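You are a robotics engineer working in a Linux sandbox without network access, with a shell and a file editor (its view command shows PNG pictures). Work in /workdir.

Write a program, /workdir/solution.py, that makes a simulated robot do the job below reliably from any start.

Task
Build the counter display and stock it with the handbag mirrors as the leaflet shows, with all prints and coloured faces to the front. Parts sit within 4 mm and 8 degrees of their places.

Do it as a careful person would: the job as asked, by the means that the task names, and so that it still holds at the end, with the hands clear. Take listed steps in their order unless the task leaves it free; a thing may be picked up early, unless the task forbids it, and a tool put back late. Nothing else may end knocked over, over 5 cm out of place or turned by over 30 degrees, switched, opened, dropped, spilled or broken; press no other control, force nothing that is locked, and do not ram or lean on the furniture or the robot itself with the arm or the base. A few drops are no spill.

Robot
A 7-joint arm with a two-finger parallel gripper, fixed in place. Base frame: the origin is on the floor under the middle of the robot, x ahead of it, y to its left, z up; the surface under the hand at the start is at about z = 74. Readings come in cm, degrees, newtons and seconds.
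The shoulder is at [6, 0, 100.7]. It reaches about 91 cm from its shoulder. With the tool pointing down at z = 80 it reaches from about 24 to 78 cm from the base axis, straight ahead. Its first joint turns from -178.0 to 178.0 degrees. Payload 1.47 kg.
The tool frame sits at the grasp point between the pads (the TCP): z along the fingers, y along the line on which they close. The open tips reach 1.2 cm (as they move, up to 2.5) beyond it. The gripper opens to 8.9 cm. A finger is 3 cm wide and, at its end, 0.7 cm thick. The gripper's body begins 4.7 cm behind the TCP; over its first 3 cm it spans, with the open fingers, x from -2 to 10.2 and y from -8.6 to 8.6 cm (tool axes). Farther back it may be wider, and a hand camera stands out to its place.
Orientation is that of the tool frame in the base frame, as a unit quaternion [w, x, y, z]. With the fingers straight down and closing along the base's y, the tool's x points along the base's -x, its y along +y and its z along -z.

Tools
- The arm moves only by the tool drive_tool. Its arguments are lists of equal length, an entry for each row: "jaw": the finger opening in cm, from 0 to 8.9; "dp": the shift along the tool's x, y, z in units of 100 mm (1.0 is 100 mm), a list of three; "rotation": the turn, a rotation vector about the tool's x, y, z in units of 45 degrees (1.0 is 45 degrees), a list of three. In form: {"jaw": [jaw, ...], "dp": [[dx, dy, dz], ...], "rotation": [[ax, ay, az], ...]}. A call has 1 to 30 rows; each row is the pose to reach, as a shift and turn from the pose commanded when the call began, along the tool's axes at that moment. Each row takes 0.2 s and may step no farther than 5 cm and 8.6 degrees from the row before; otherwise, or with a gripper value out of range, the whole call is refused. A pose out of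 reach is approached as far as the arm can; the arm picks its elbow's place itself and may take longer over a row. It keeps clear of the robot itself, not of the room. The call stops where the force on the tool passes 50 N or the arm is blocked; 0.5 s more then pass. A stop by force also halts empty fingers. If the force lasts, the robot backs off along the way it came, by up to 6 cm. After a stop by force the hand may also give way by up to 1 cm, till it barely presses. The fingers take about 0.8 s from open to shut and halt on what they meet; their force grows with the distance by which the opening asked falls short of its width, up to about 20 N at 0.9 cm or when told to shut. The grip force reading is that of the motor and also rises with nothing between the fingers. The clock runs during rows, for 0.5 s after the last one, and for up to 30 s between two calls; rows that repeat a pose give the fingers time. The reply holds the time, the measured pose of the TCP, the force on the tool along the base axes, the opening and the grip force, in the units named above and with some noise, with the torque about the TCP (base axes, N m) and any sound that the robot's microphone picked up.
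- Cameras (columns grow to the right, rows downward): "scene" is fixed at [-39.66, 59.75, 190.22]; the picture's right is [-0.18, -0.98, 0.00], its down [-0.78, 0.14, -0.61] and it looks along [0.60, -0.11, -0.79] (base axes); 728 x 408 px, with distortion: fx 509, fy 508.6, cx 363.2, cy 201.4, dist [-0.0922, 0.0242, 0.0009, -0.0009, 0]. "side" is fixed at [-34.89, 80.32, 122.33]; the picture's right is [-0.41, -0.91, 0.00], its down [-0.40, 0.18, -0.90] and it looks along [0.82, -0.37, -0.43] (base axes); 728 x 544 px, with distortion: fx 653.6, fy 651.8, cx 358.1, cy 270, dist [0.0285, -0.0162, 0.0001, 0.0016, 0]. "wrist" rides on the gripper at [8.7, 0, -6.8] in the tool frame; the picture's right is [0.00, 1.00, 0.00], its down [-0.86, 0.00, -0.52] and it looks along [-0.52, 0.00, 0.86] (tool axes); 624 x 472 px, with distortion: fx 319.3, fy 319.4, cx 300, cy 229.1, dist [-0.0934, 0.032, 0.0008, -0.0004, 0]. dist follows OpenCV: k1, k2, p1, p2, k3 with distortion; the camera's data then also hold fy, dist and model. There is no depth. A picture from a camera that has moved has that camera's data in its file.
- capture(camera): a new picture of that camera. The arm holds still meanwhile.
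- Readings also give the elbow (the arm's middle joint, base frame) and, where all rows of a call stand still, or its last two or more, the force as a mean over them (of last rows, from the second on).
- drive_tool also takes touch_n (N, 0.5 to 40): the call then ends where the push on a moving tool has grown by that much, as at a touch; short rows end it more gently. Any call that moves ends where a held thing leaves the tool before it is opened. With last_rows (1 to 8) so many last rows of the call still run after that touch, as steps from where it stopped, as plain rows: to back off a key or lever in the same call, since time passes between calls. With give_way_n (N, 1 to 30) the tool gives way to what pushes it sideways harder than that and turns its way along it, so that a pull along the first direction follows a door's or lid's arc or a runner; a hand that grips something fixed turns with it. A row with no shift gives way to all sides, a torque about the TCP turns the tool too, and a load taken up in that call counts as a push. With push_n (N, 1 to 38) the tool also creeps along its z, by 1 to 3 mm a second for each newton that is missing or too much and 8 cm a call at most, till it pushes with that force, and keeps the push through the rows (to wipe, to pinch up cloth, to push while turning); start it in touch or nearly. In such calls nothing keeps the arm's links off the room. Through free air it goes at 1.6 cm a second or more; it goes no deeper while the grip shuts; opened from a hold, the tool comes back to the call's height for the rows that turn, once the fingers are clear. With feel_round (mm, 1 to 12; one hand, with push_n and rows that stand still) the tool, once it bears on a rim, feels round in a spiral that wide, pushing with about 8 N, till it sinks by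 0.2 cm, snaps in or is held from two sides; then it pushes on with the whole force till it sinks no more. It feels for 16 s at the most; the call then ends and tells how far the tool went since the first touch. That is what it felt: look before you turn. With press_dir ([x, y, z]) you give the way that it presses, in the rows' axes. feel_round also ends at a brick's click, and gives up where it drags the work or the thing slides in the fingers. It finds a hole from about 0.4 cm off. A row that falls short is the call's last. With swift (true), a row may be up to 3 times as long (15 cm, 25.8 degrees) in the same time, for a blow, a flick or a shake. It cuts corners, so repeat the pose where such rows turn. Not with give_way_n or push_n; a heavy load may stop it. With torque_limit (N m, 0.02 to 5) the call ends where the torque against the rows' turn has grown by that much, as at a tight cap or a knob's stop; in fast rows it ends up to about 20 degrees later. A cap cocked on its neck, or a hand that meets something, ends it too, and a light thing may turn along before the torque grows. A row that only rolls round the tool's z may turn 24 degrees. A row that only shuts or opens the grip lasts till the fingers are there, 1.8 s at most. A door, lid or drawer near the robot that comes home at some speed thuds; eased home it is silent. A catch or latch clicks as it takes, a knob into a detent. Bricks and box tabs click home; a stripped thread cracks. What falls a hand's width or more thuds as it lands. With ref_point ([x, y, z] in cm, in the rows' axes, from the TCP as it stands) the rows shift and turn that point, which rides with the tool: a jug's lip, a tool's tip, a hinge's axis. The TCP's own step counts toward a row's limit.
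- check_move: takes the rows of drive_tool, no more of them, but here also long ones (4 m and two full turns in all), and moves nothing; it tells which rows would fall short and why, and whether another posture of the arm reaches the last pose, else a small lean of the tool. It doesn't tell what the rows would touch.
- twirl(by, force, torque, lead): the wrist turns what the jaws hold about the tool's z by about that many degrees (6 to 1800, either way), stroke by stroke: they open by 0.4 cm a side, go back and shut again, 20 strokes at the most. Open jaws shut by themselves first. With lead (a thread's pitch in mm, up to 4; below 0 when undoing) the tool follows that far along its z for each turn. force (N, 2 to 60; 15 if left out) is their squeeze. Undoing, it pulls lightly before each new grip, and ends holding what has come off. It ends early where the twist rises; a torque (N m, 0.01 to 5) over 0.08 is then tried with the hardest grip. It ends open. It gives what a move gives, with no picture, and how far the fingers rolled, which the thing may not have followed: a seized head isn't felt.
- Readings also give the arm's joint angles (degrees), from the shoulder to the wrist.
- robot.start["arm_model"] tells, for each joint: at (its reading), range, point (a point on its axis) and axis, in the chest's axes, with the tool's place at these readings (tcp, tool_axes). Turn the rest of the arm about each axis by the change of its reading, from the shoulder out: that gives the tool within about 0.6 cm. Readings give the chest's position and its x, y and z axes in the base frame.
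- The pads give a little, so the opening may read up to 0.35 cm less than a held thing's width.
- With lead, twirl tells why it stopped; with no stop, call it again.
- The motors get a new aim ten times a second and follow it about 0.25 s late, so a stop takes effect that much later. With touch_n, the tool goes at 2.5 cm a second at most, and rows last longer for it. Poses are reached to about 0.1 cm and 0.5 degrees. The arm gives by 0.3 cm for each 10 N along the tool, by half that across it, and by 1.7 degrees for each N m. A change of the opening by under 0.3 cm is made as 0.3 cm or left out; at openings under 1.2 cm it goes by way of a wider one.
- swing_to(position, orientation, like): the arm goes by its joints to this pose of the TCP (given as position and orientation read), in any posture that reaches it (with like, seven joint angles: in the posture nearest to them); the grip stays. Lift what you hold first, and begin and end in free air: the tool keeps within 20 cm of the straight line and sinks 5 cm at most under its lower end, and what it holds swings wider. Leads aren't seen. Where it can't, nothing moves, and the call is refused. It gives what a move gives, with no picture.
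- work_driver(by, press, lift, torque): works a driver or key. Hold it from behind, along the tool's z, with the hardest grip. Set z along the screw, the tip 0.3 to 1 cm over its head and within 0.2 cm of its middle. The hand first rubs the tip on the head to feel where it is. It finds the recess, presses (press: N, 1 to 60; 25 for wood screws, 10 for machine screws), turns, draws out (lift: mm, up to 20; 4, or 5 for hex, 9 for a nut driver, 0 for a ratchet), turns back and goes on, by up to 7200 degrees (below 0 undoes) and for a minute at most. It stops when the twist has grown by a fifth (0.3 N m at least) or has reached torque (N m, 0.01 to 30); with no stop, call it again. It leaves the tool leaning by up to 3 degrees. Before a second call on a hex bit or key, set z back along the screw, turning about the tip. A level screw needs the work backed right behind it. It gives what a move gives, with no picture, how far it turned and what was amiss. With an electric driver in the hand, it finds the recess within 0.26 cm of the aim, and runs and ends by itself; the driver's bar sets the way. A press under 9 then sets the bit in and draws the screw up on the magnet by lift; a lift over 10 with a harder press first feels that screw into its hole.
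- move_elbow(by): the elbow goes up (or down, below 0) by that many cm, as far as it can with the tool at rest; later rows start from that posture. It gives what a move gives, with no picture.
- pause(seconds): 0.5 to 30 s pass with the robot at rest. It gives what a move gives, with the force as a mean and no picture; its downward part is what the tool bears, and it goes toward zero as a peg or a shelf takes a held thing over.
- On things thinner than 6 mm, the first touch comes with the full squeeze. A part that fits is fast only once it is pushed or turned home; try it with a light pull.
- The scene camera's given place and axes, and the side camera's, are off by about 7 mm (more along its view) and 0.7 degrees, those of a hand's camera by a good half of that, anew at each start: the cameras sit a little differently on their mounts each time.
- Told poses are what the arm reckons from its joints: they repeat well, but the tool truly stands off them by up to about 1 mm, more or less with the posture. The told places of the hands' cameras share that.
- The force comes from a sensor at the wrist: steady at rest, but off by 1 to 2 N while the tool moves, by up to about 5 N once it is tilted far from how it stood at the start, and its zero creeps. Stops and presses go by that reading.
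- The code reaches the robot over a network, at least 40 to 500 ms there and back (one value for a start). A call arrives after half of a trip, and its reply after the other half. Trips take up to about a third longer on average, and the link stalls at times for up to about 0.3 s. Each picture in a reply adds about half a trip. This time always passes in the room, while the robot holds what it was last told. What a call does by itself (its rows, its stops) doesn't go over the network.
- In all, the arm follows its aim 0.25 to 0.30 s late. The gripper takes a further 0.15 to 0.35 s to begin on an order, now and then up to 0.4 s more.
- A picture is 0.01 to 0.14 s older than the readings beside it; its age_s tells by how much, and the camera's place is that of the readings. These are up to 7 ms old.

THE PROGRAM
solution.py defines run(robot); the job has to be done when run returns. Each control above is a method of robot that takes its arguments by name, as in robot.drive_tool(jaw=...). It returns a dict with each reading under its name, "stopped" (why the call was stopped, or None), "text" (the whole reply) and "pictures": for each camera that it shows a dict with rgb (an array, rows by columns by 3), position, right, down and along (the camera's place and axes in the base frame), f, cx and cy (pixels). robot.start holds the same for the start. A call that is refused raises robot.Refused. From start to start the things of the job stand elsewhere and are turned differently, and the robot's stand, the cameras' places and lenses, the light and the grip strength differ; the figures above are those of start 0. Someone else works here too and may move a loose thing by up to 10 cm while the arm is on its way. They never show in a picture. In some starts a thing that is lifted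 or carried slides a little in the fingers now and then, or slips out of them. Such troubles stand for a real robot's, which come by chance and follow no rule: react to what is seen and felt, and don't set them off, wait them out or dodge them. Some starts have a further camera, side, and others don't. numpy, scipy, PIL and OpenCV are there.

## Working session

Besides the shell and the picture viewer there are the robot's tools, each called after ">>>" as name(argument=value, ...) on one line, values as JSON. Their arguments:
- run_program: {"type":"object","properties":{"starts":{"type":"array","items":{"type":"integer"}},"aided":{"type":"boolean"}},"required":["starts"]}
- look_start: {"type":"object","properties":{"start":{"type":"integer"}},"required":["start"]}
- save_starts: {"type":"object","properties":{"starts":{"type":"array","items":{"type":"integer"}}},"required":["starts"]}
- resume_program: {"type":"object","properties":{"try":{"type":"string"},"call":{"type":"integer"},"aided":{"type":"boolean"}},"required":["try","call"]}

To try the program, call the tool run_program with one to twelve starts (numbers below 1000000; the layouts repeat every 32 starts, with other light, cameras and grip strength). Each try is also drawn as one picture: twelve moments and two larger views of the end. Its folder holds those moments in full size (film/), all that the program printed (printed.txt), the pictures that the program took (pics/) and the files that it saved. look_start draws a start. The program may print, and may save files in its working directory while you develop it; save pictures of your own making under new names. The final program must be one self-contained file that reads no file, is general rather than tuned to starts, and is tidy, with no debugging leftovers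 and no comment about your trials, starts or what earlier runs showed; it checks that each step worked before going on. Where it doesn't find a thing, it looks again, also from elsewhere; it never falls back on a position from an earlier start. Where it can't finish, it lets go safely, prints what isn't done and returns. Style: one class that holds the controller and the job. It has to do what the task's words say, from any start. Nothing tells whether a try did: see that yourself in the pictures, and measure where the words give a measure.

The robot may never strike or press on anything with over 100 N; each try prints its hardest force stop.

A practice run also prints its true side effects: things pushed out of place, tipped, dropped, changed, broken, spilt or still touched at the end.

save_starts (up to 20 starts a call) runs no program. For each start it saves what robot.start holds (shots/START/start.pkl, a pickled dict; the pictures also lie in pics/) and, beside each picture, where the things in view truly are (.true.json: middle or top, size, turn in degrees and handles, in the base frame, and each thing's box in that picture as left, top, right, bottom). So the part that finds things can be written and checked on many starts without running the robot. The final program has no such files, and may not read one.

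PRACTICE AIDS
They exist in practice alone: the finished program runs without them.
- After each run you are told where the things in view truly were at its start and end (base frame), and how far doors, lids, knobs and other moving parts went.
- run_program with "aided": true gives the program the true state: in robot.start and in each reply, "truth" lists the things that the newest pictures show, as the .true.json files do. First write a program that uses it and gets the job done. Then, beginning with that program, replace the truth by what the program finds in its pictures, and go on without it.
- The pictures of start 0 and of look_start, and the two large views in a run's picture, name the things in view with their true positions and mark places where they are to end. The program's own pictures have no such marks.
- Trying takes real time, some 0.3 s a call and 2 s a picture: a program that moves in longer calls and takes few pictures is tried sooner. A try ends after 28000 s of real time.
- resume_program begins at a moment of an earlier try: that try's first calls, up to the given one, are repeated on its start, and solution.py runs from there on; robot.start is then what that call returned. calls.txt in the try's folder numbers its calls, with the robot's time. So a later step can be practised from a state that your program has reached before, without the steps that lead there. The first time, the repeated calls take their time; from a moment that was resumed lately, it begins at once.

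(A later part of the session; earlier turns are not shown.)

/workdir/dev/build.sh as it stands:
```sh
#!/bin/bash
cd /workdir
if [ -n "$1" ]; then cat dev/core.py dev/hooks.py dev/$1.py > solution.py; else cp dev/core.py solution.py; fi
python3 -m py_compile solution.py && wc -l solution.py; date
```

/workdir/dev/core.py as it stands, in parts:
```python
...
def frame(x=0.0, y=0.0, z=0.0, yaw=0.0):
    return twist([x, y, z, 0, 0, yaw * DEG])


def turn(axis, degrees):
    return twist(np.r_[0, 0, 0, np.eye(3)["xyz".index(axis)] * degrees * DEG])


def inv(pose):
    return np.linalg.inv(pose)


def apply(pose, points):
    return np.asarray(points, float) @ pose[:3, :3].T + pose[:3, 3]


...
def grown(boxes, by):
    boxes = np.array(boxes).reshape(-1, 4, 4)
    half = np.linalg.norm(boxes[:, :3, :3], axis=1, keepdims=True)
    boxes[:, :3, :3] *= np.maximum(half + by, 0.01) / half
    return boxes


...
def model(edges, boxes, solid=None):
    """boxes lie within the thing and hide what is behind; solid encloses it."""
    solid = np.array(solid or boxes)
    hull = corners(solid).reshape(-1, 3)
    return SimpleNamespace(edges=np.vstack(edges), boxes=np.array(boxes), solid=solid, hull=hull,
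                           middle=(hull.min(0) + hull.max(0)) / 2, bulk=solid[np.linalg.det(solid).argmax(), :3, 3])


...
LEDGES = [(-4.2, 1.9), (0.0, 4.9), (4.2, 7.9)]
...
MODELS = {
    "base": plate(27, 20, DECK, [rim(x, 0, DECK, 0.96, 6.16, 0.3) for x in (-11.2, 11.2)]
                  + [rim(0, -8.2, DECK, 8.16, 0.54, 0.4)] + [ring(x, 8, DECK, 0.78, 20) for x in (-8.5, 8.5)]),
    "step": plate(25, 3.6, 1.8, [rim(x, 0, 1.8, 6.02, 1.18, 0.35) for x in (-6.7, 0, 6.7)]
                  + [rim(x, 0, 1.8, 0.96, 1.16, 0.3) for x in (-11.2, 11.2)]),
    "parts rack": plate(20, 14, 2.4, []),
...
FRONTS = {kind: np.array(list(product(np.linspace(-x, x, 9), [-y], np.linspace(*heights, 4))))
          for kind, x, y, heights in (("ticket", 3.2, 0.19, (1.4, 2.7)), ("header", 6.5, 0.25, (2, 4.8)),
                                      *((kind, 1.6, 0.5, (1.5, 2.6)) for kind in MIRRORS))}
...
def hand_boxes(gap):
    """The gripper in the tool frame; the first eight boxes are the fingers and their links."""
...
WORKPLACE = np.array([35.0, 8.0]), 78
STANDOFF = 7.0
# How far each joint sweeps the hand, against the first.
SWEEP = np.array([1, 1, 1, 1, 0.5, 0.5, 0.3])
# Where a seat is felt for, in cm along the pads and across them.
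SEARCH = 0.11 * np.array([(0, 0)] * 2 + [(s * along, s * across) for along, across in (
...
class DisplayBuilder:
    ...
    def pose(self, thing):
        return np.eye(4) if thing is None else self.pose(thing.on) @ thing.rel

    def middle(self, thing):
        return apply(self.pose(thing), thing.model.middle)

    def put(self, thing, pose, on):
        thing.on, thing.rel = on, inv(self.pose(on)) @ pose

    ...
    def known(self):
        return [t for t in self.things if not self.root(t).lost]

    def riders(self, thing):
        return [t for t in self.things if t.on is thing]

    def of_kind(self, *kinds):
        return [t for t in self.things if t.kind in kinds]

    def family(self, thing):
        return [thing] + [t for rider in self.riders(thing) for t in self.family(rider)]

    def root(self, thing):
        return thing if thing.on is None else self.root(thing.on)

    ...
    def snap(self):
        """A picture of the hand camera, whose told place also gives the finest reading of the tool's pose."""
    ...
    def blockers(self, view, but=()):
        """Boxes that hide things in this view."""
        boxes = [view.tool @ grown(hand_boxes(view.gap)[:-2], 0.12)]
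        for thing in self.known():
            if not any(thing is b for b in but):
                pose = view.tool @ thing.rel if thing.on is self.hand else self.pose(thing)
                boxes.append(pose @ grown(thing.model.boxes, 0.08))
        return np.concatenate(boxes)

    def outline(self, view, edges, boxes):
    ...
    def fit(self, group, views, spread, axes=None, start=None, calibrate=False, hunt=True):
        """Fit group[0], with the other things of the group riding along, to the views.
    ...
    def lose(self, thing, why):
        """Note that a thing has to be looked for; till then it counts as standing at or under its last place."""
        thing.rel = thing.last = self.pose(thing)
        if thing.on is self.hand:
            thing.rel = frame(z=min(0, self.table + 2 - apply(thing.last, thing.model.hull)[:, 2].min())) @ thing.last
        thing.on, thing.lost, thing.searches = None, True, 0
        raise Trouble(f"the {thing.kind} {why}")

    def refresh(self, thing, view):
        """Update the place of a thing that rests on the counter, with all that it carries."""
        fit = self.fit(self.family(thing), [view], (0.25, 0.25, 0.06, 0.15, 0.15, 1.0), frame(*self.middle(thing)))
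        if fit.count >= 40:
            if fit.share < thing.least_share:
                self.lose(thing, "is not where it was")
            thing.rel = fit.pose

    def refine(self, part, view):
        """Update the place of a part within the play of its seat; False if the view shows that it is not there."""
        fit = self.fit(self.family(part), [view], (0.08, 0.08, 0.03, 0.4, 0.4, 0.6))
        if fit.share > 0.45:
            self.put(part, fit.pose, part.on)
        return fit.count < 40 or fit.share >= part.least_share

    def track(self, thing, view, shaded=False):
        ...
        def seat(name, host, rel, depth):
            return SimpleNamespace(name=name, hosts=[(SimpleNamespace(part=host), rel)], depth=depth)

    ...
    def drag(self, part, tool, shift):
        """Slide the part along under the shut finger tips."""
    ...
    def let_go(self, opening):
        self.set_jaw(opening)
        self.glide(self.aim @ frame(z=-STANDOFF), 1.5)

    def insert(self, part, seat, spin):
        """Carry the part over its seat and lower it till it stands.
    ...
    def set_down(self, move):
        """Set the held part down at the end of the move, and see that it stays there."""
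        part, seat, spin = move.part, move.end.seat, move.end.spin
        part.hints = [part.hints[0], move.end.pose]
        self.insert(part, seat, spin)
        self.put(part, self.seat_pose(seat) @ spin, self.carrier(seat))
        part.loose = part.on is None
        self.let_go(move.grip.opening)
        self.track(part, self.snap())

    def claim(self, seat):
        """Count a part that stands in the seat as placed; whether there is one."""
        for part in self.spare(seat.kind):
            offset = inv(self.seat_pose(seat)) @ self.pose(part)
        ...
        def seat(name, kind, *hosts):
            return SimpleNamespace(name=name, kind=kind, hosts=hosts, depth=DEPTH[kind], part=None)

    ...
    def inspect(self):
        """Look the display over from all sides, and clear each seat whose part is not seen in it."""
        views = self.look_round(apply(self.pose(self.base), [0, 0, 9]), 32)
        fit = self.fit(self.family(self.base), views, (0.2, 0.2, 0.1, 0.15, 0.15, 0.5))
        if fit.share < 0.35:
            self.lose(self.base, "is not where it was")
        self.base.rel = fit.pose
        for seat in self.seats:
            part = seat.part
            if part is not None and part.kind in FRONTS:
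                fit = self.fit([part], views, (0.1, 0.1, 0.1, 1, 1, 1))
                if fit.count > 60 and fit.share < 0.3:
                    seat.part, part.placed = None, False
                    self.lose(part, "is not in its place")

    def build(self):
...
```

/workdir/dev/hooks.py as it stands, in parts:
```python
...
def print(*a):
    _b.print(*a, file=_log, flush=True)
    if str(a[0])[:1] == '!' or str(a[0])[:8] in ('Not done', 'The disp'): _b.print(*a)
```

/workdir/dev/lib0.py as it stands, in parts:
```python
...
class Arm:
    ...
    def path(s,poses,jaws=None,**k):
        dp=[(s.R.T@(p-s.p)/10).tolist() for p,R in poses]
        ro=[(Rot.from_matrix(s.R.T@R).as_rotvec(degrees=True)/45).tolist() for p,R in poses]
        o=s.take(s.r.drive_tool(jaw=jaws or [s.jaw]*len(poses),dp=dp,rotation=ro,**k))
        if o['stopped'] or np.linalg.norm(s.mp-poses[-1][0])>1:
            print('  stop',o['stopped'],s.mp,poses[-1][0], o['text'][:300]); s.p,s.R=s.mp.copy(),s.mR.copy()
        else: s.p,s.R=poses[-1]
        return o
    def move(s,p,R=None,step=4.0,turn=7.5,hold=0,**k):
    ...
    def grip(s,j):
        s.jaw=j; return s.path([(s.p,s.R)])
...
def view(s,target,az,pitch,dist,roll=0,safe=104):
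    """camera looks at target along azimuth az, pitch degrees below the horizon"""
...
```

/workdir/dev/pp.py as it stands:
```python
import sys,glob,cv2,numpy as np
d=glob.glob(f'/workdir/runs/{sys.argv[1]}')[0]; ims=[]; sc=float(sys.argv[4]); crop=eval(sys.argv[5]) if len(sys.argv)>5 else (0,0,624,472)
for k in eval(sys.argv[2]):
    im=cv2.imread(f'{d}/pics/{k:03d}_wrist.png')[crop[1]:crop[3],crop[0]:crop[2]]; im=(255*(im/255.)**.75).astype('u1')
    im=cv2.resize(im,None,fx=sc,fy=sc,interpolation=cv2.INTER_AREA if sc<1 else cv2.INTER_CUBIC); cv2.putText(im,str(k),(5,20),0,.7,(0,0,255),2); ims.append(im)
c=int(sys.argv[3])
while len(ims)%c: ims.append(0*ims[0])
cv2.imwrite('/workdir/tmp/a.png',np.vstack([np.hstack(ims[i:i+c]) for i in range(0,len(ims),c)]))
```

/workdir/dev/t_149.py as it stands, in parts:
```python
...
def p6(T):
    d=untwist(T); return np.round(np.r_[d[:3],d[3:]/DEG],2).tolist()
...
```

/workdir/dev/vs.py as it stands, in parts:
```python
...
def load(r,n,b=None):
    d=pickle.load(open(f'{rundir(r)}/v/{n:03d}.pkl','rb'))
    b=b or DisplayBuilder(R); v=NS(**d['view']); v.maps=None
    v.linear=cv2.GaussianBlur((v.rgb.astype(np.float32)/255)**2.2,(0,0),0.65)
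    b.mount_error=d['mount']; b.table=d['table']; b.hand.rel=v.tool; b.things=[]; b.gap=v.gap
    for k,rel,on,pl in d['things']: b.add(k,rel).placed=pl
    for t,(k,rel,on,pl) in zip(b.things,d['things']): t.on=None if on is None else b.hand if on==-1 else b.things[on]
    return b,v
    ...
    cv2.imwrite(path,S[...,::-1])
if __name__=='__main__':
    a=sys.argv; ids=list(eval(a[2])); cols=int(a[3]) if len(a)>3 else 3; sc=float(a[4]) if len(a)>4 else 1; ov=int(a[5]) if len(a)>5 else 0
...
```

View /workdir/tmp/a.png

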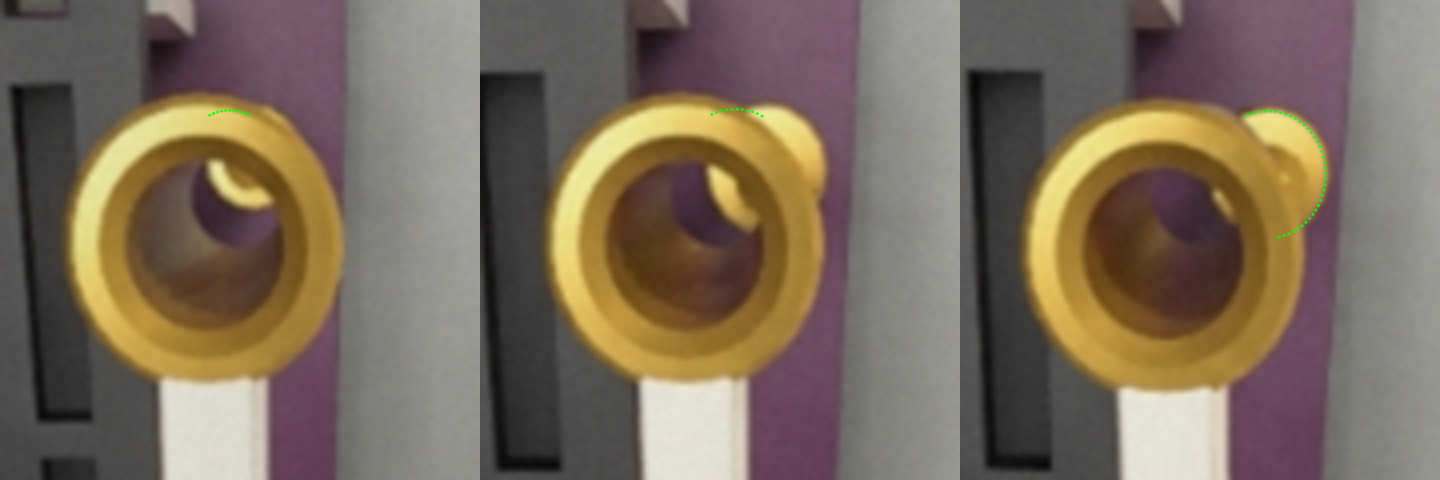

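```bash
cd /workdir
cat > dev/t_play.py <<'E'
"""deviation of placed parts' estimates from their nominal seats, over all saved views"""
import sys,glob,pickle,numpy as np
sys.path.insert(0,'/workdir/dev')
from core import *
from collections import defaultdict
out=defaultdict(list)
for d in sorted(sum([glob.glob(f'/workdir/runs/{r}_start*') for r in ('023','026','029','031')],[])):
    fs=sorted(glob.glob(d+'/v/*.pkl'))
    if not fs: continue
    worst={}
    for f in fs[12:]:
        T=pickle.load(open(f,'rb'))['things']
        def P(i):
            k,rel,on,pl=T[i]; return rel if on is None else P(on)@rel
        for i,(k,rel,on,pl) in enumerate(T):
            if not pl or on==-1: continue
            r=inv(P(0))@P(i); x,y,z=r[:3,3]
            if k=='side': N=frame(11.2*np.sign(x),0,2.2)
            elif k=='post': N=frame(8.5*np.sign(x),8,.7)
            elif k=='step': j=int(round(y/4.2))+1; N=frame(0,LEDGES[j][0],2.2+LEDGES[j][1])
            elif k=='ticket': N=frame(0,-8.2,1.1)
            elif k=='header': N=frame(0,8,17.0)
            else: j=int(round(y/4.2))+1; N=frame(6.7*round(x/6.7),LEDGES[j][0],2.8+LEDGES[j][1]); k='mirror'
            h=MODELS[T[i][0]].hull
            e=np.linalg.norm((apply(r,h)-apply(N,h))[:,:2],axis=1).max()
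            if e>worst.get((k,i),(0,))[0]: worst[k,i]=(e,d[-12:],f[-7:-4])
    for (k,i),w in worst.items(): out[k].append(w)
for k,v in out.items():
    v.sort(reverse=True); print(k,len(v),np.round(np.percentile([w[0] for w in v],[50,90,97]),2),[(round(w[0],2),w[1],w[2]) for w in v[:5]])
E
python3 dev/t_play.py; python3 - <<'E'
import glob,json
fs=sorted(glob.glob('/workdir/runs/030_start150/pics/*_wrist.json'),key=lambda f:int(f.split('/')[-1].split('_')[0]))
for f in fs:
    j=json.load(open(f)); n=int(f.split('/')[-1].split('_')[0])
    if 50<n<240: print(n,[round(v,2) for v in j['position']],[round(v,3) for v in j['along']],[round(v,3) for v in j['right']])
E
```

```text
side 64 [0.03 0.07 0.09] [(np.float64(0.1), '029_start138', '083'), (np.float64(0.1), '029_start138', '090'), (np.float64(0.09), '023_start110', '030'), (np.float64(0.08), '031_start149', '030'), (np.float64(0.08), '029_start147', '046')]
step 96 [0.1  0.14 0.16] [(np.float64(0.18), '023_start111', '134'), (np.float64(0.16), '029_start137', '079'), (np.float64(0.16), '026_start123', '101'), (np.float64(0.16), '029_start147', '133'), (np.float64(0.16), '023_start111', '147')]
post 64 [0.14 0.27 0.38] [(np.float64(0.39), '029_start147', '121'), (np.float64(0.38), '026_start113', '071'), (np.float64(0.38), '026_start121', '055'), (np.float64(0.31), '031_start149', '071'), (np.float64(0.29), '026_start118', '142')]
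ticket 32 [0.04 0.08 0.11] [(np.float64(0.13), '026_start120', '104'), (np.float64(0.1), '026_start117', '103'), (np.float64(0.09), '029_start141', '077'), (np.float64(0.08), '026_start119', '077'), (np.float64(0.08), '029_start136', '099')]
header 32 [0.16 0.28 0.34] [(np.float64(0.35), '026_start121', '086'), (np.float64(0.34), '029_start147', '097'), (np.float64(0.3), '026_start123', '083'), (np.float64(0.29), '031_start149', '078'), (np.float64(0.25), '026_start113', '104')]
mirror 288 [0.13 0.19 0.24] [(np.float64(0.3), '023_start111', '134'), (np.float64(0.3), '023_start111', '134'), (np.float64(0.27), '023_start111', '168'), (np.float64(0.26), '029_start147', '131'), (np.float64(0.26), '029_start147', '131')]
53 [55.44, 29.08, 97.67] [0.517, 0.028, -0.856] [-0.047, 0.999, 0.004]
56 [55.48, 29.18, 90.65] [0.516, 0.027, -0.856] [-0.046, 0.999, 0.004]
61 [55.42, 29.27, 93.28] [0.518, 0.017, -0.855] [-0.046, 0.999, -0.008]
68 [38.87, 7.85, 96.38] [0.051, 0.513, -0.857] [-0.995, 0.098, -0.001]
71 [38.89, 7.8, 92.15] [0.042, 0.513, -0.858] [-0.995, 0.099, 0.01]
78 [39.05, 7.8, 97.38] [0.043, 0.513, -0.857] [-0.995, 0.099, 0.009]
85 [72.51, 35.07, 97.64] [-0.516, -0.024, -0.856] [0.046, -0.999, 0.001]
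88 [72.44, 34.95, 90.67] [-0.516, -0.024, -0.856] [0.046, -0.999, 0.0]
93 [72.47, 34.91, 93.26] [-0.516, -0.019, -0.856] [0.037, -0.999, 0.0]
99 [62.77, 22.86, 96.41] [-0.052, -0.519, -0.853] [0.995, -0.104, 0.002]
102 [62.7, 22.82, 92.05] [-0.047, -0.518, -0.854] [0.996, -0.095, 0.002]
107 [62.71, 22.81, 92.33] [-0.047, -0.518, -0.854] [0.996, -0.095, 0.003]
113 [62.77, 22.86, 92.25] [-0.052, -0.524, -0.85] [0.995, -0.095, -0.002]
117 [62.82, 22.88, 92.27] [-0.052, -0.524, -0.85] [0.995, -0.095, -0.002]
122 [62.71, 22.87, 92.36] [-0.047, -0.518, -0.854] [0.996, -0.095, 0.002]
126 [62.72, 22.85, 92.36] [-0.048, -0.518, -0.854] [0.996, -0.095, 0.002]
131 [62.8, 22.86, 92.31] [-0.047, -0.518, -0.854] [0.996, -0.095, 0.002]
135 [62.77, 22.87, 92.34] [-0.047, -0.518, -0.854] [0.996, -0.095, 0.003]
140 [62.75, 22.8, 91.95] [-0.048, -0.52, -0.853] [0.995, -0.096, 0.003]
144 [62.74, 22.74, 92.3] [-0.048, -0.52, -0.853] [0.995, -0.096, 0.003]
149 [62.73, 22.76, 91.95] [-0.048, -0.52, -0.853] [0.995, -0.096, 0.002]
153 [62.78, 22.75, 92.34] [-0.052, -0.517, -0.854] [0.995, -0.1, -0.0]
158 [62.8, 22.72, 91.99] [-0.051, -0.516, -0.855] [0.995, -0.099, -0.0]
162 [62.83, 22.68, 92.2] [-0.05, -0.514, -0.856] [0.995, -0.1, 0.002]
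167 [62.79, 22.64, 92.11] [-0.053, -0.511, -0.858] [0.995, -0.102, -0.001]
172 [62.75, 22.69, 92.28] [-0.051, -0.516, -0.855] [0.995, -0.098, -0.0]
177 [62.74, 22.76, 92.4] [-0.051, -0.518, -0.854] [0.995, -0.098, 0.0]
181 [62.73, 22.76, 92.15] [-0.051, -0.518, -0.854] [0.995, -0.098, 0.0]
185 [62.7, 22.78, 92.36] [-0.047, -0.518, -0.854] [0.995, -0.1, 0.005]
190 [62.75, 22.78, 92.24] [-0.047, -0.518, -0.854] [0.995, -0.1, 0.005]
197 [72.77, 30.05, 96.65] [-0.516, -0.029, -0.856] [0.052, -0.999, 0.002]
201 [72.67, 30.12, 92.37] [-0.515, -0.033, -0.857] [0.061, -0.998, 0.001]
207 [72.63, 30.03, 98.01] [-0.512, -0.032, -0.858] [0.052, -0.999, 0.006]
213 [55.41, 29.1, 97.66] [0.517, 0.026, -0.856] [-0.048, 0.999, 0.002]
216 [55.46, 29.26, 90.63] [0.515, 0.021, -0.857] [-0.047, 0.999, -0.003]
221 [55.41, 29.19, 93.28] [0.518, 0.027, -0.855] [-0.052, 0.999, 0.0]
226 [61.21, 5.65, 96.29] [0.048, 0.509, -0.859] [-0.995, 0.099, 0.003]
229 [61.12, 5.7, 92.12] [0.047, 0.51, -0.859] [-0.995, 0.099, 0.004]
235 [61.16, 5.76, 97.46] [0.048, 0.509, -0.859] [-0.995, 0.099, 0.003]
```

```bash
cd /workdir && python3 dev/pp.py 030_start150 "[88,93,99,102,107,140,190,229,235]" 3 0.75
```

```text
(no output)
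```

View /workdir/tmp/a.png

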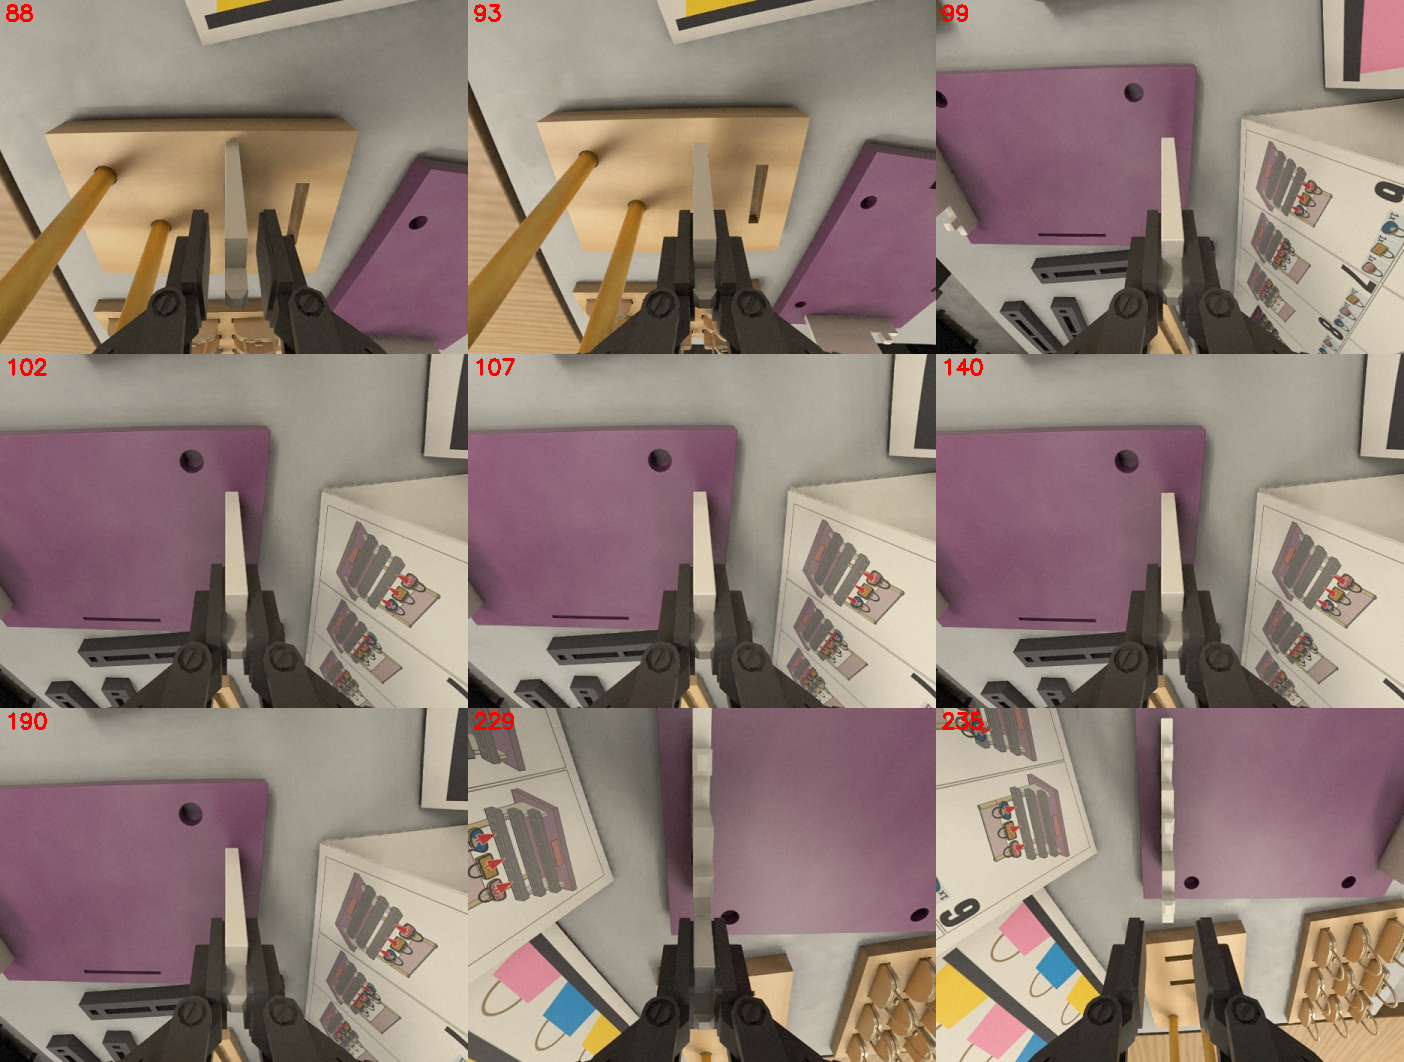

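```bash
cd /workdir && cat > dev/t_tries.py <<'E'
import glob,re,sys
from collections import defaultdict
out=defaultdict(list)
for f in sorted(sum([glob.glob(f'/workdir/runs/{r}_start*/log.txt') for r in sys.argv[1:]],[])):
    key=None
    for l in open(f):
        m=re.match(r' plan (\w+) -> (.*) cost .* pinch (\[.*?\]) w ([\d.]+) gcost \S+ look \[(.*?)\] z \[(.*?)\]',l)
        if m:
            k=m[1] if m[1] not in('yellow','blue','pink') else 'mirror'
            look=[round(float(x)) for x in m[5].split()]
            key=(k,m[3] if k in('side','header','ticket') else '',m[4],str(look) if k not in('post','step') else '') if not m[2].startswith(('slot','spot','deck')) else None; n=0
        if "glide 0.1 {'touch_n': 5}" in l: n+=1
        if key and ('seated' in l or 'does not go in' in l): out[key].append(n); key=None
for k in sorted(out):
    v=out[k]; print(k,len(v),'first-go',sum(x==1 for x in v),sorted([x for x in v if x>1]))
E
python3 dev/t_tries.py 023 026 029 031
```

```text
('header', '[0.0, 0.0, 4.2]', '0.5', '[-1, 0, 0]') 20 first-go 20 []
('header', '[0.0, 0.0, 4.2]', '0.5', '[1, 0, 0]') 12 first-go 12 []
('mirror', '', '3.4', '[0, -1, 0]') 288 first-go 284 [2, 2, 2, 3]
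('post', '', '1.4', '') 64 first-go 61 [2, 3, 3]
('side', '[0.0, -3.6, 1.6]', '0.8', '[0, -1, 0]') 1 first-go 1 []
('side', '[0.0, -3.6, 1.6]', '0.8', '[0, 1, 0]') 2 first-go 1 [6]
('side', '[0.0, 3.7, 6.2]', '0.8', '[0, -1, 0]') 13 first-go 11 [3, 3]
('side', '[0.0, 3.7, 6.2]', '0.8', '[0, 1, 0]') 46 first-go 40 [2, 2, 2, 2, 3, 12]
('side', '[0.0, 4.2, 6.9]', '4.2', '[1, 0, 0]') 2 first-go 2 []
('step', '', '3.6', '') 96 first-go 94 [3, 4]
('ticket', '[0.0, 0.0, 2.4]', '0.4', '[-1, 0, 0]') 11 first-go 10 [2]
('ticket', '[0.0, 0.0, 2.4]', '0.4', '[1, 0, 0]') 21 first-go 18 [3, 3, 3]
```

```bash
cd /workdir && sed -n 1446,1514p dev/core.py
```

```text
            return np.inf
        entry = back if station.seat is None else over
        if self.link_clearance([joints], obstacles) < 0.5 or self.posture(entry) is None:
            return np.inf
        cost = 0.5 * self.strain(joints) + 0.25 / (room + 0.05) + 2 * max(0, 0.5 - room)
        if part.kind == "post" and station.seat is not None:
            cost += hidden(apply(station.pose, [[0, 0, depth + 0.3]]), (tool @ MOUNT)[:3, 3], obstacles)[0]
        return cost

    @staticmethod
    def cheapest_way(costs, handling, starts, goals, moves):
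        """Total cost and (station, grip) pairs, two a move, from one of the first stations to one of the last."""
        count = len(costs)
        spent, ways, best = np.where(np.arange(count) < starts, 0, np.inf), [[]] * count, (np.inf, [])
        for _ in range(moves):
            taking = spent[:, None] + costs
            leaving = taking.min(0) + handling + costs
            sources, spent = taking.argmin(0), leaving.min(1)
            ways = [ways[sources[g]] + [(sources[g], g), (s, g)] for s, g in enumerate(leaving.argmin(1))]
            goal = count - goals + spent[-goals:].argmin()
            best = min(best, (spent[goal], ways[goal]))
            spent = spent + 5
            spent[:starts] = spent[-goals:] = np.inf
        return best

    def plan_move(self, part, goals, stopovers=()):
        """The first move of the cheapest way to bring the part to one of the goals; or None.

        Each station's cost is guessed at first, and worked out only when it lies on the way that looks best.
        """
        grips, starts, obstacles = GRIPS[part.kind], self.stances(part), self.obstacles([part])
        stations = [*starts, *stopovers, *goals]
        poses = np.array([station.pose for station in stations])
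        hands = [corners(grip.tool @ hand_boxes(grip.width)).reshape(-1, 3) for grip in grips]
        lowest = np.array([(poses[:, 2, :3] @ hand.T).min(1) for hand in hands]).T
        lowest += [[s.pose[2, 3] + s.give] for s in stations]
        upward = poses[:, 2, :3] @ np.array([grip.tool[:3, 2] for grip in grips]).T
        rough = 5 * (1 + upward) + [[s.cost + self.setbacks[s.name, id(g)] for g in grips] for s in stations]
        rough[(upward > 0.1) | (lowest < self.table)] = np.inf
        costs, settled = rough + np.where(lowest < self.table + 0.4, 1.0, 0.15), np.zeros(rough.shape, bool)
        if part is self.held:
            costs[0], settled[0] = [0 if grip is self.grip else np.inf for grip in grips], True
        handling = np.array([grip.cost for grip in grips])
        for _ in range(4000):
            total, way = self.cheapest_way(costs, handling, len(starts), len(goals), 4 if stopovers else 1)
            if total == np.inf:
                break
            unsettled = [pair for pair in way if not settled[pair]]
            if not unsettled:
                (start, g), (end, _) = way[:2]
                return SimpleNamespace(part=part, grip=grips[g], start=stations[start], end=stations[end], cost=total)
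            for s, g in unsettled:
                costs[s, g] = rough[s, g] + self.station_cost(part, stations[s], grips[g], obstacles)
                settled[s, g] = True
                if costs[s, g] == np.inf:
                    break
        return None

    def plan_for(self, seat):
        """The next move towards filling the seat: with the part in the hand, else with a loose one, else with any."""
        goals = [self.station(seat, turn("z", a)) for a in SYMMETRY.get(seat.kind, [0])]
        spare = [self.held] if self.held else self.spare(seat.kind)
        first = [part for part in spare if part.loose and self.setbacks[id(part), seat.name] < 4]
        for parts in (first, [part for part in spare if not any(part is f for f in first)]):
            moves = [move for part in parts if (move := self.plan_move(part, goals))]
            if not any(move.cost < 10 for move in moves):
                moves += [move for part in parts if (move := self.plan_move(part, goals, self.stopovers(part)))]
            if moves:
                return min(moves, key=lambda move: move.cost)
```

```bash
cd /workdir && cat > dev/t_seat.py <<'E'
"""tight against wide fits after set-down and at the inspection"""
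import sys,glob,pickle
sys.path.insert(0,'/workdir/dev')
from vs import *
from t_149 import p6,view
TIGHT=(0.08,0.08,0.03,0.4,0.4,0.6); WIDE=(0.3,0.3,0.3,1.5,1.5,2.5)
def both(b,p,vs):
    a=b.fit([p],vs,TIGHT,frame(*b.middle(p))); w=b.fit([p],vs,WIDE,frame(*b.middle(p)))
    return dict(kind=p.kind,n=a.count,a=a.share,w=w.share,wn=w.count,off=np.linalg.norm(apply(w.pose,p.model.middle)-b.middle(p)),d=p6(inv(b.pose(p))@w.pose))
if __name__=='__main__':
  res=[]
  for d in sorted(sum([glob.glob(f'/workdir/runs/{r}_start*') for r in sys.argv[2:]],[])):
    r=d.split('/')[-1].replace('start',''); fs=sorted(glob.glob(d+'/v/*.pkl'))
    if not fs: continue
    was=None
    for n,f in enumerate(fs):
        T=pickle.load(open(f,'rb'))['things']; h=[i for i,t in enumerate(T) if t[2]==-1]
        if was is not None and not h and T[was][2] is not None and 'rack' not in T[T[was][2]][0]:
            b,v=load(r,n); p=b.things[was]; b.refresh(b.root(p),v); res.append(dict(both(b,p,[v]),run=r,v=n,when='set'))
        was=h[0] if h else None
    vs=[]
    for n in range(len(fs)-4,len(fs)): b,v=load(r,n); vs.append(v)
    base=b.things[0]; base.rel=b.fit(b.family(base),vs,(0.2,0.2,0.1,0.15,0.15,0.5)).pose
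    for p in b.family(base)[1:]: res.append(dict(both(b,p,vs),run=r,v=n,when='end'))
  pickle.dump(res,open(f'/workdir/tmp/seat_{sys.argv[1]}.pkl','wb'))
E
(OMP_NUM_THREADS=1 python3 dev/t_seat.py a 023 029 &  OMP_NUM_THREADS=1 python3 dev/t_seat.py b 026 031; wait); cat > dev/t_seat2.py <<'E'
import pickle,numpy as np
R=sum([pickle.load(open(f'/workdir/tmp/seat_{k}.pkl','rb')) for k in 'ab'],[])
for when in ('set','end'):
  for k in ('side','step','post','ticket','header','mirror'):
    S=[r for r in R if r['when']==when and (r['kind']==k or k=='mirror' and r['kind'] in('yellow','blue','pink'))]
    f=lambda key,q: np.round(np.percentile([r[key] for r in S],q),2)
    print(when,k,len(S),'n',f('n',[0,50]),'tight',f('a',[0,5,50]),'off',f('off',[50,95,100]))
    for r in sorted([r for r in S if r['off']>.25],key=lambda r:r['a']-r['w'])[:3]: print('     ',r['run'],r['v'],'n %d/%d tight %.2f wide %.2f off %.2f'%(r['n'],r['wn'],r['a'],r['w'],r['off']),r['d'])
E
python3 dev/t_seat2.py
```

```text
set side 64 n [119.  146.5] tight [0.81 0.85 0.9 ] off [0.05 0.17 0.28]
      023_109 18 n 146/143 tight 0.92 wide 0.90 off 0.28 [0.01, -0.17, -0.22, -0.03, -0.04, -0.11]
set step 96 n [178. 199.] tight [0.67 0.74 0.84] off [0.05 0.11 0.17]
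set post 64 n [ 78. 140.] tight [0.62 0.74 0.84] off [0.2  0.5  1.06]
      026_123 70 n 140/135 tight 0.66 wide 0.89 off 1.06 [0.89, -0.02, -0.85, -0.91, -1.72, 0.01]
      026_122 54 n 78/78 tight 0.76 wide 0.86 off 0.60 [0.25, -0.12, -0.57, 0.31, -1.03, -0.06]
      026_115 54 n 92/90 tight 0.84 wide 0.93 off 0.50 [0.04, -0.26, -0.45, -0.16, -0.19, -0.01]
set ticket 32 n [130. 155.] tight [0.91 0.96 0.98] off [0.16 0.29 0.4 ]
      029_147 70 n 157/150 tight 0.98 wide 0.99 off 0.40 [-0.18, 0.03, -0.37, 0.41, 0.99, -0.07]
      031_150 70 n 155/160 tight 0.98 wide 0.97 off 0.25 [0.14, -0.0, 0.23, -0.28, -1.27, 0.33]
      023_107 68 n 155/160 tight 0.98 wide 0.97 off 0.26 [-0.15, -0.01, 0.24, -0.18, 1.26, 0.12]
set header 32 n [118. 147.] tight [0.82 0.84 0.89] off [0.13 0.31 0.33]
      029_144 68 n 124/119 tight 0.88 wide 0.93 off 0.29 [-0.22, -0.04, -0.25, -0.27, 1.67, -0.07]
      026_117 68 n 122/121 tight 0.88 wide 0.93 off 0.33 [0.23, -0.02, -0.3, -0.09, -2.08, 0.05]
      026_119 66 n 118/120 tight 0.88 wide 0.92 off 0.33 [0.23, -0.02, -0.29, -0.23, -1.88, -0.11]
set mirror 288 n [102. 110.] tight [0.58 0.63 0.71] off [0.16 0.49 0.66]
      031_149 78 n 110/106 tight 0.58 wide 0.74 off 0.56 [0.11, 0.34, -0.43, -0.08, -0.61, 0.99]
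      026_113 133 n 110/106 tight 0.70 wide 0.80 off 0.54 [0.03, 0.3, -0.48, 0.84, -0.24, 0.18]
      029_146 78 n 129/132 tight 0.63 wide 0.74 off 0.30 [0.01, -0.01, 0.25, 3.04, -0.7, -0.81]
end side 64 n [ 76. 113.] tight [0.63 0.66 0.78] off [0.27 0.61 0.81]
      031_150 134 n 95/114 tight 0.81 wide 0.86 off 0.45 [0.05, 0.17, 0.43, 0.38, -0.63, -1.43]
      026_122 124 n 117/128 tight 0.75 wide 0.77 off 0.27 [0.04, -0.03, 0.26, -0.51, -0.15, -0.23]
      029_136 150 n 103/115 tight 0.80 wide 0.82 off 0.36 [0.12, 0.21, 0.32, 0.74, -1.01, -1.7]
end step 96 n [362. 552.] tight [0.52 0.57 0.72] off [0.03 0.07 0.13]
end post 64 n [122. 174.] tight [0.62 0.68 0.74] off [0.1  0.29 0.59]
      029_147 136 n 171/170 tight 0.71 wide 0.76 off 0.40 [-0.12, 0.07, 0.4, 0.38, 0.52, 0.3]
      026_118 145 n 204/189 tight 0.73 wide 0.73 off 0.29 [-0.18, 0.01, 0.25, -0.03, 0.18, 0.31]
      026_116 124 n 172/195 tight 0.74 wide 0.73 off 0.59 [0.01, 0.07, -0.59, 0.34, 0.09, 0.04]
end ticket 32 n [525. 562.] tight [0.87 0.87 0.91] off [0.07 0.19 0.2 ]
end header 32 n [367.  435.5] tight [0.72 0.75 0.85] off [0.1  0.17 0.27]
      029_147 136 n 402/401 tight 0.72 wide 0.89 off 0.27 [0.14, 0.01, 0.23, 0.44, -0.11, -0.24]
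end mirror 288 n [171. 364.] tight [0.57 0.63 0.73] off [0.1  0.19 0.3 ]
      026_116 124 n 411/410 tight 0.57 wide 0.64 off 0.26 [-0.16, 0.11, -0.19, 0.68, 0.06, -0.12]
      026_116 124 n 443/429 tight 0.66 wide 0.66 off 0.30 [0.04, 0.13, -0.27, 0.32, 0.12, 0.32]
```

```bash
cd /workdir && cat > dev/t_149b.py <<'E'
import sys
sys.path.insert(0,'/workdir/dev')
from t_seat import *
for seed in range(4):
    b,_=load('31_149',72); b.random=np.random.default_rng(seed); base=b.things[0]; hd=b.of_kind('header')[0]
    v=view(425,2.6); b.hand.rel=v.tool; b.refresh(base,v); print('set',both(b,hd,[v]))
    b,_=load('31_149',130); b.random=np.random.default_rng(seed); base=b.things[0]; hd=b.of_kind('header')[0]
    vs=[view(n,4.8) for n in (729,733,736,739)]; base.rel=b.fit(b.family(base),vs,(0.2,0.2,0.1,0.15,0.15,0.5)).pose
    print('end',both(b,hd,vs))
E
python3 dev/t_149b.py
```

```text
set {'kind': 'header', 'n': 155, 'a': np.float64(0.36030940760691504), 'w': np.float64(0.8045484058556635), 'wn': 152, 'off': np.float64(0.5370687060555777), 'd': [0.3, -0.5, 0.02, -0.04, -2.12, 3.62]}
end {'kind': 'header', 'n': 526, 'a': np.float64(0.39238455149487494), 'w': np.float64(0.8115662961594783), 'wn': 522, 'off': np.float64(0.5601236923020209), 'd': [0.07, -0.54, 0.11, 0.14, -0.07, 3.84]}
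set {'kind': 'header', 'n': 155, 'a': np.float64(0.36346333637123096), 'w': np.float64(0.8043834249546044), 'wn': 152, 'off': np.float64(0.5370495814286742), 'd': [0.31, -0.5, 0.01, -0.05, -2.14, 3.62]}
end {'kind': 'header', 'n': 527, 'a': np.float64(0.39994398147493765), 'w': np.float64(0.8109799430068224), 'wn': 522, 'off': np.float64(0.5610108473743126), 'd': [0.07, -0.54, 0.11, 0.14, -0.06, 3.84]}
set {'kind': 'header', 'n': 155, 'a': np.float64(0.36138925901156516), 'w': np.float64(0.7536807318836476), 'wn': 154, 'off': np.float64(0.6572419388985059), 'd': [0.28, -0.76, -0.08, -2.86, -1.63, 3.63]}
end {'kind': 'header', 'n': 527, 'a': np.float64(0.3973257015794935), 'w': np.float64(0.8117812520245833), 'wn': 522, 'off': np.float64(0.5608250405596281), 'd': [0.07, -0.54, 0.11, 0.14, -0.07, 3.85]}
set {'kind': 'header', 'n': 155, 'a': np.float64(0.3693207510445071), 'w': np.float64(0.7542310858294511), 'wn': 157, 'off': np.float64(0.640034164244443), 'd': [0.18, -0.76, 0.02, -2.85, -0.99, 3.64]}
end {'kind': 'header', 'n': 527, 'a': np.float64(0.3947455266322175), 'w': np.float64(0.8124715189884237), 'wn': 522, 'off': np.float64(0.5602024763540391), 'd': [0.07, -0.54, 0.11, 0.14, -0.07, 3.85]}
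```

```bash
cd /workdir && python3 - <<'E'
s=open('dev/core.py').read()
def rep(a,b):
    global s
    assert s.count(a)==1,a
    s=s.replace(a,b)
rep('''        boxes = [view.tool @ grown(hand_boxes(view.gap)[:-2], 0.12)]
        for thing in self.known():
            if not any(thing is b for b in but):
                pose = view.tool @ thing.rel if thing.on is self.hand else self.pose(thing)
                boxes.append(pose @ grown(thing.model.boxes, 0.08))
        return np.concatenate(boxes)
''','''        boxes = [view.tool @ grown(hand_boxes(view.gap)[:-2], 0.12)]
        for thing in self.known():
            if not any(thing is b for b in but):
                boxes.append(view.tool @ thing.rel @ grown(thing.model.solid, 0.08) if thing.on is self.hand
                             else self.pose(thing) @ grown(thing.model.boxes, 0.08))
        return np.concatenate(boxes)
''')
rep('''        fit = self.fit(self.family(part), [view], (0.08, 0.08, 0.03, 0.4, 0.4, 0.6))
        if fit.share > 0.45:
            self.put(part, fit.pose, part.on)
        return fit.count < 40 or fit.share >= part.least_share
''','''        fit = self.fit(self.family(part), [view], PLAY)
        if fit.count >= 40 and fit.share > 0.45:
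            self.put(part, fit.pose, part.on)
        return fit.count < 40 or fit.share >= part.least_share

    def stands_true(self, part, views):
        """Whether the part is seen where it was set, and fits no better a little way off; if it does, that is noted."""
        there, beside = (self.fit([part], views, spread, frame(*self.middle(part)))
                         for spread in (PLAY, (0.3, 0.3, 0.3, 1.5, 1.5, 2.5)))
        if there.count < 60 or there.share > max(0.3, beside.share - 0.27):
            return True
        self.put(part, beside.pose, part.on)
        return False
''')
rep('''        self.let_go(move.grip.opening)
        self.track(part, self.snap())
''','''        self.let_go(move.grip.opening)
        view = self.snap()
        self.track(part, view)
        if not self.stands_true(part, [view]):
            self.lose(part, "stands beside its place")
''')
rep('''            part = seat.part
            if part is not None and part.kind in FRONTS:
                fit = self.fit([part], views, (0.1, 0.1, 0.1, 1, 1, 1))
                if fit.count > 60 and fit.share < 0.3:
                    seat.part, part.placed = None, False
                    self.lose(part, "is not in its place")
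''','''            part = seat.part
            if part is not None and part.kind in FRONTS and not self.stands_true(part, views):
                seat.part, part.placed = None, False
                self.lose(part, "is not in its place")
''')
rep('''STANDOFF = 7.0
''','''STANDOFF = 7.0
# How far a part can shift and turn in its seat.
PLAY = (0.08, 0.08, 0.03, 0.4, 0.4, 0.6)
''')
open('dev/core.py','w').write(s)
E
awk 'length>120' dev/core.py; python3 dev/t_149.py | head -11
cat > dev/exp10.py <<'E'

import builtins as _b, sys as _s
_log = open('log.txt', 'w')
def print(*a):
    _b.print(*a, file=_log, flush=True)
    if str(a[0])[:1] == '!' or str(a[0])[:8] in ('Not done', 'The disp', 'Header s', 'Inspecti'): _b.print(*a)
class Miss(Dev):
    """the first header goes on one pin only; on some starts that is only seen at the inspection"""
    skew = None; done = False; blind = False
    def seat_pose(self, seat):
        p = super().seat_pose(seat)
        return p @ self.skew if self.skew is not None and seat.name == 'header sign' else p
    def insert(self, part, seat, spin):
        if seat.name == 'header sign' and not self.done:
            k = int(abs(self.base.rel[0, 3]) * 10); s = 1 if k % 2 else -1; self.blind = k // 2 % 2 == 1
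            self.skew = frame(x=8.5 * s) @ turn('z', 4.2 * s) @ frame(x=-8.5 * s); self.done = True
            print('! skew', s, 'blind', self.blind)
        try: super().insert(part, seat, spin)
        finally: self.skew = None
    def track(self, thing, view, shaded=False):
        if not (self.blind and thing.kind == 'header' and len(self.riders(self.base)) and thing.on is self.base): super().track(thing, view, shaded)
    def stands_true(self, part, views):
        if self.blind and part.kind == 'header':
            if len(views) == 1: return True
            self.blind = False
        return super().stands_true(part, views)
def run(robot):
    b = Miss(robot); b.run(); print('! t', b.last['t'], 'views', b.nv)
E
dev/build.sh exp10
```

```text
hold [-0.03, 0.04, 5.35, -0.06, -179.87, -0.18] 0.7442092361658472
410 post foot [-8.58  7.98  0.72] top [-8.6   7.81 17.02] share 0.00 n 0
410 post foot [8.44 7.99 0.73] top [ 8.34  7.84 17.03] share 0.96 n 26
    header in base [0.0, 7.8, 25.52, 0.65, -0.31, 0.26]
413 post foot [-8.58  7.98  0.72] top [-8.6   7.81 17.02] share 0.00 n 0
413 post foot [8.44 7.99 0.73] top [ 8.34  7.84 17.03] share 0.95 n 17
    header in base [-0.01, 7.56, 21.25, 0.65, -0.29, 1.46]
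418 post foot [-8.58  7.98  0.72] top [-8.6   7.81 17.02] share 0.98 n 12
418 post foot [8.44 7.99 0.73] top [ 8.34  7.84 17.03] share 0.95 n 17
    header in base [-0.03, 7.44, 21.25, 0.72, -0.23, 2.45]
hold [-0.03, -0.11, 5.36, 0.04, -179.8, -2.59] 0.7869240587017071
1937 solution.py
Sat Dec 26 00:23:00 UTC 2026
```

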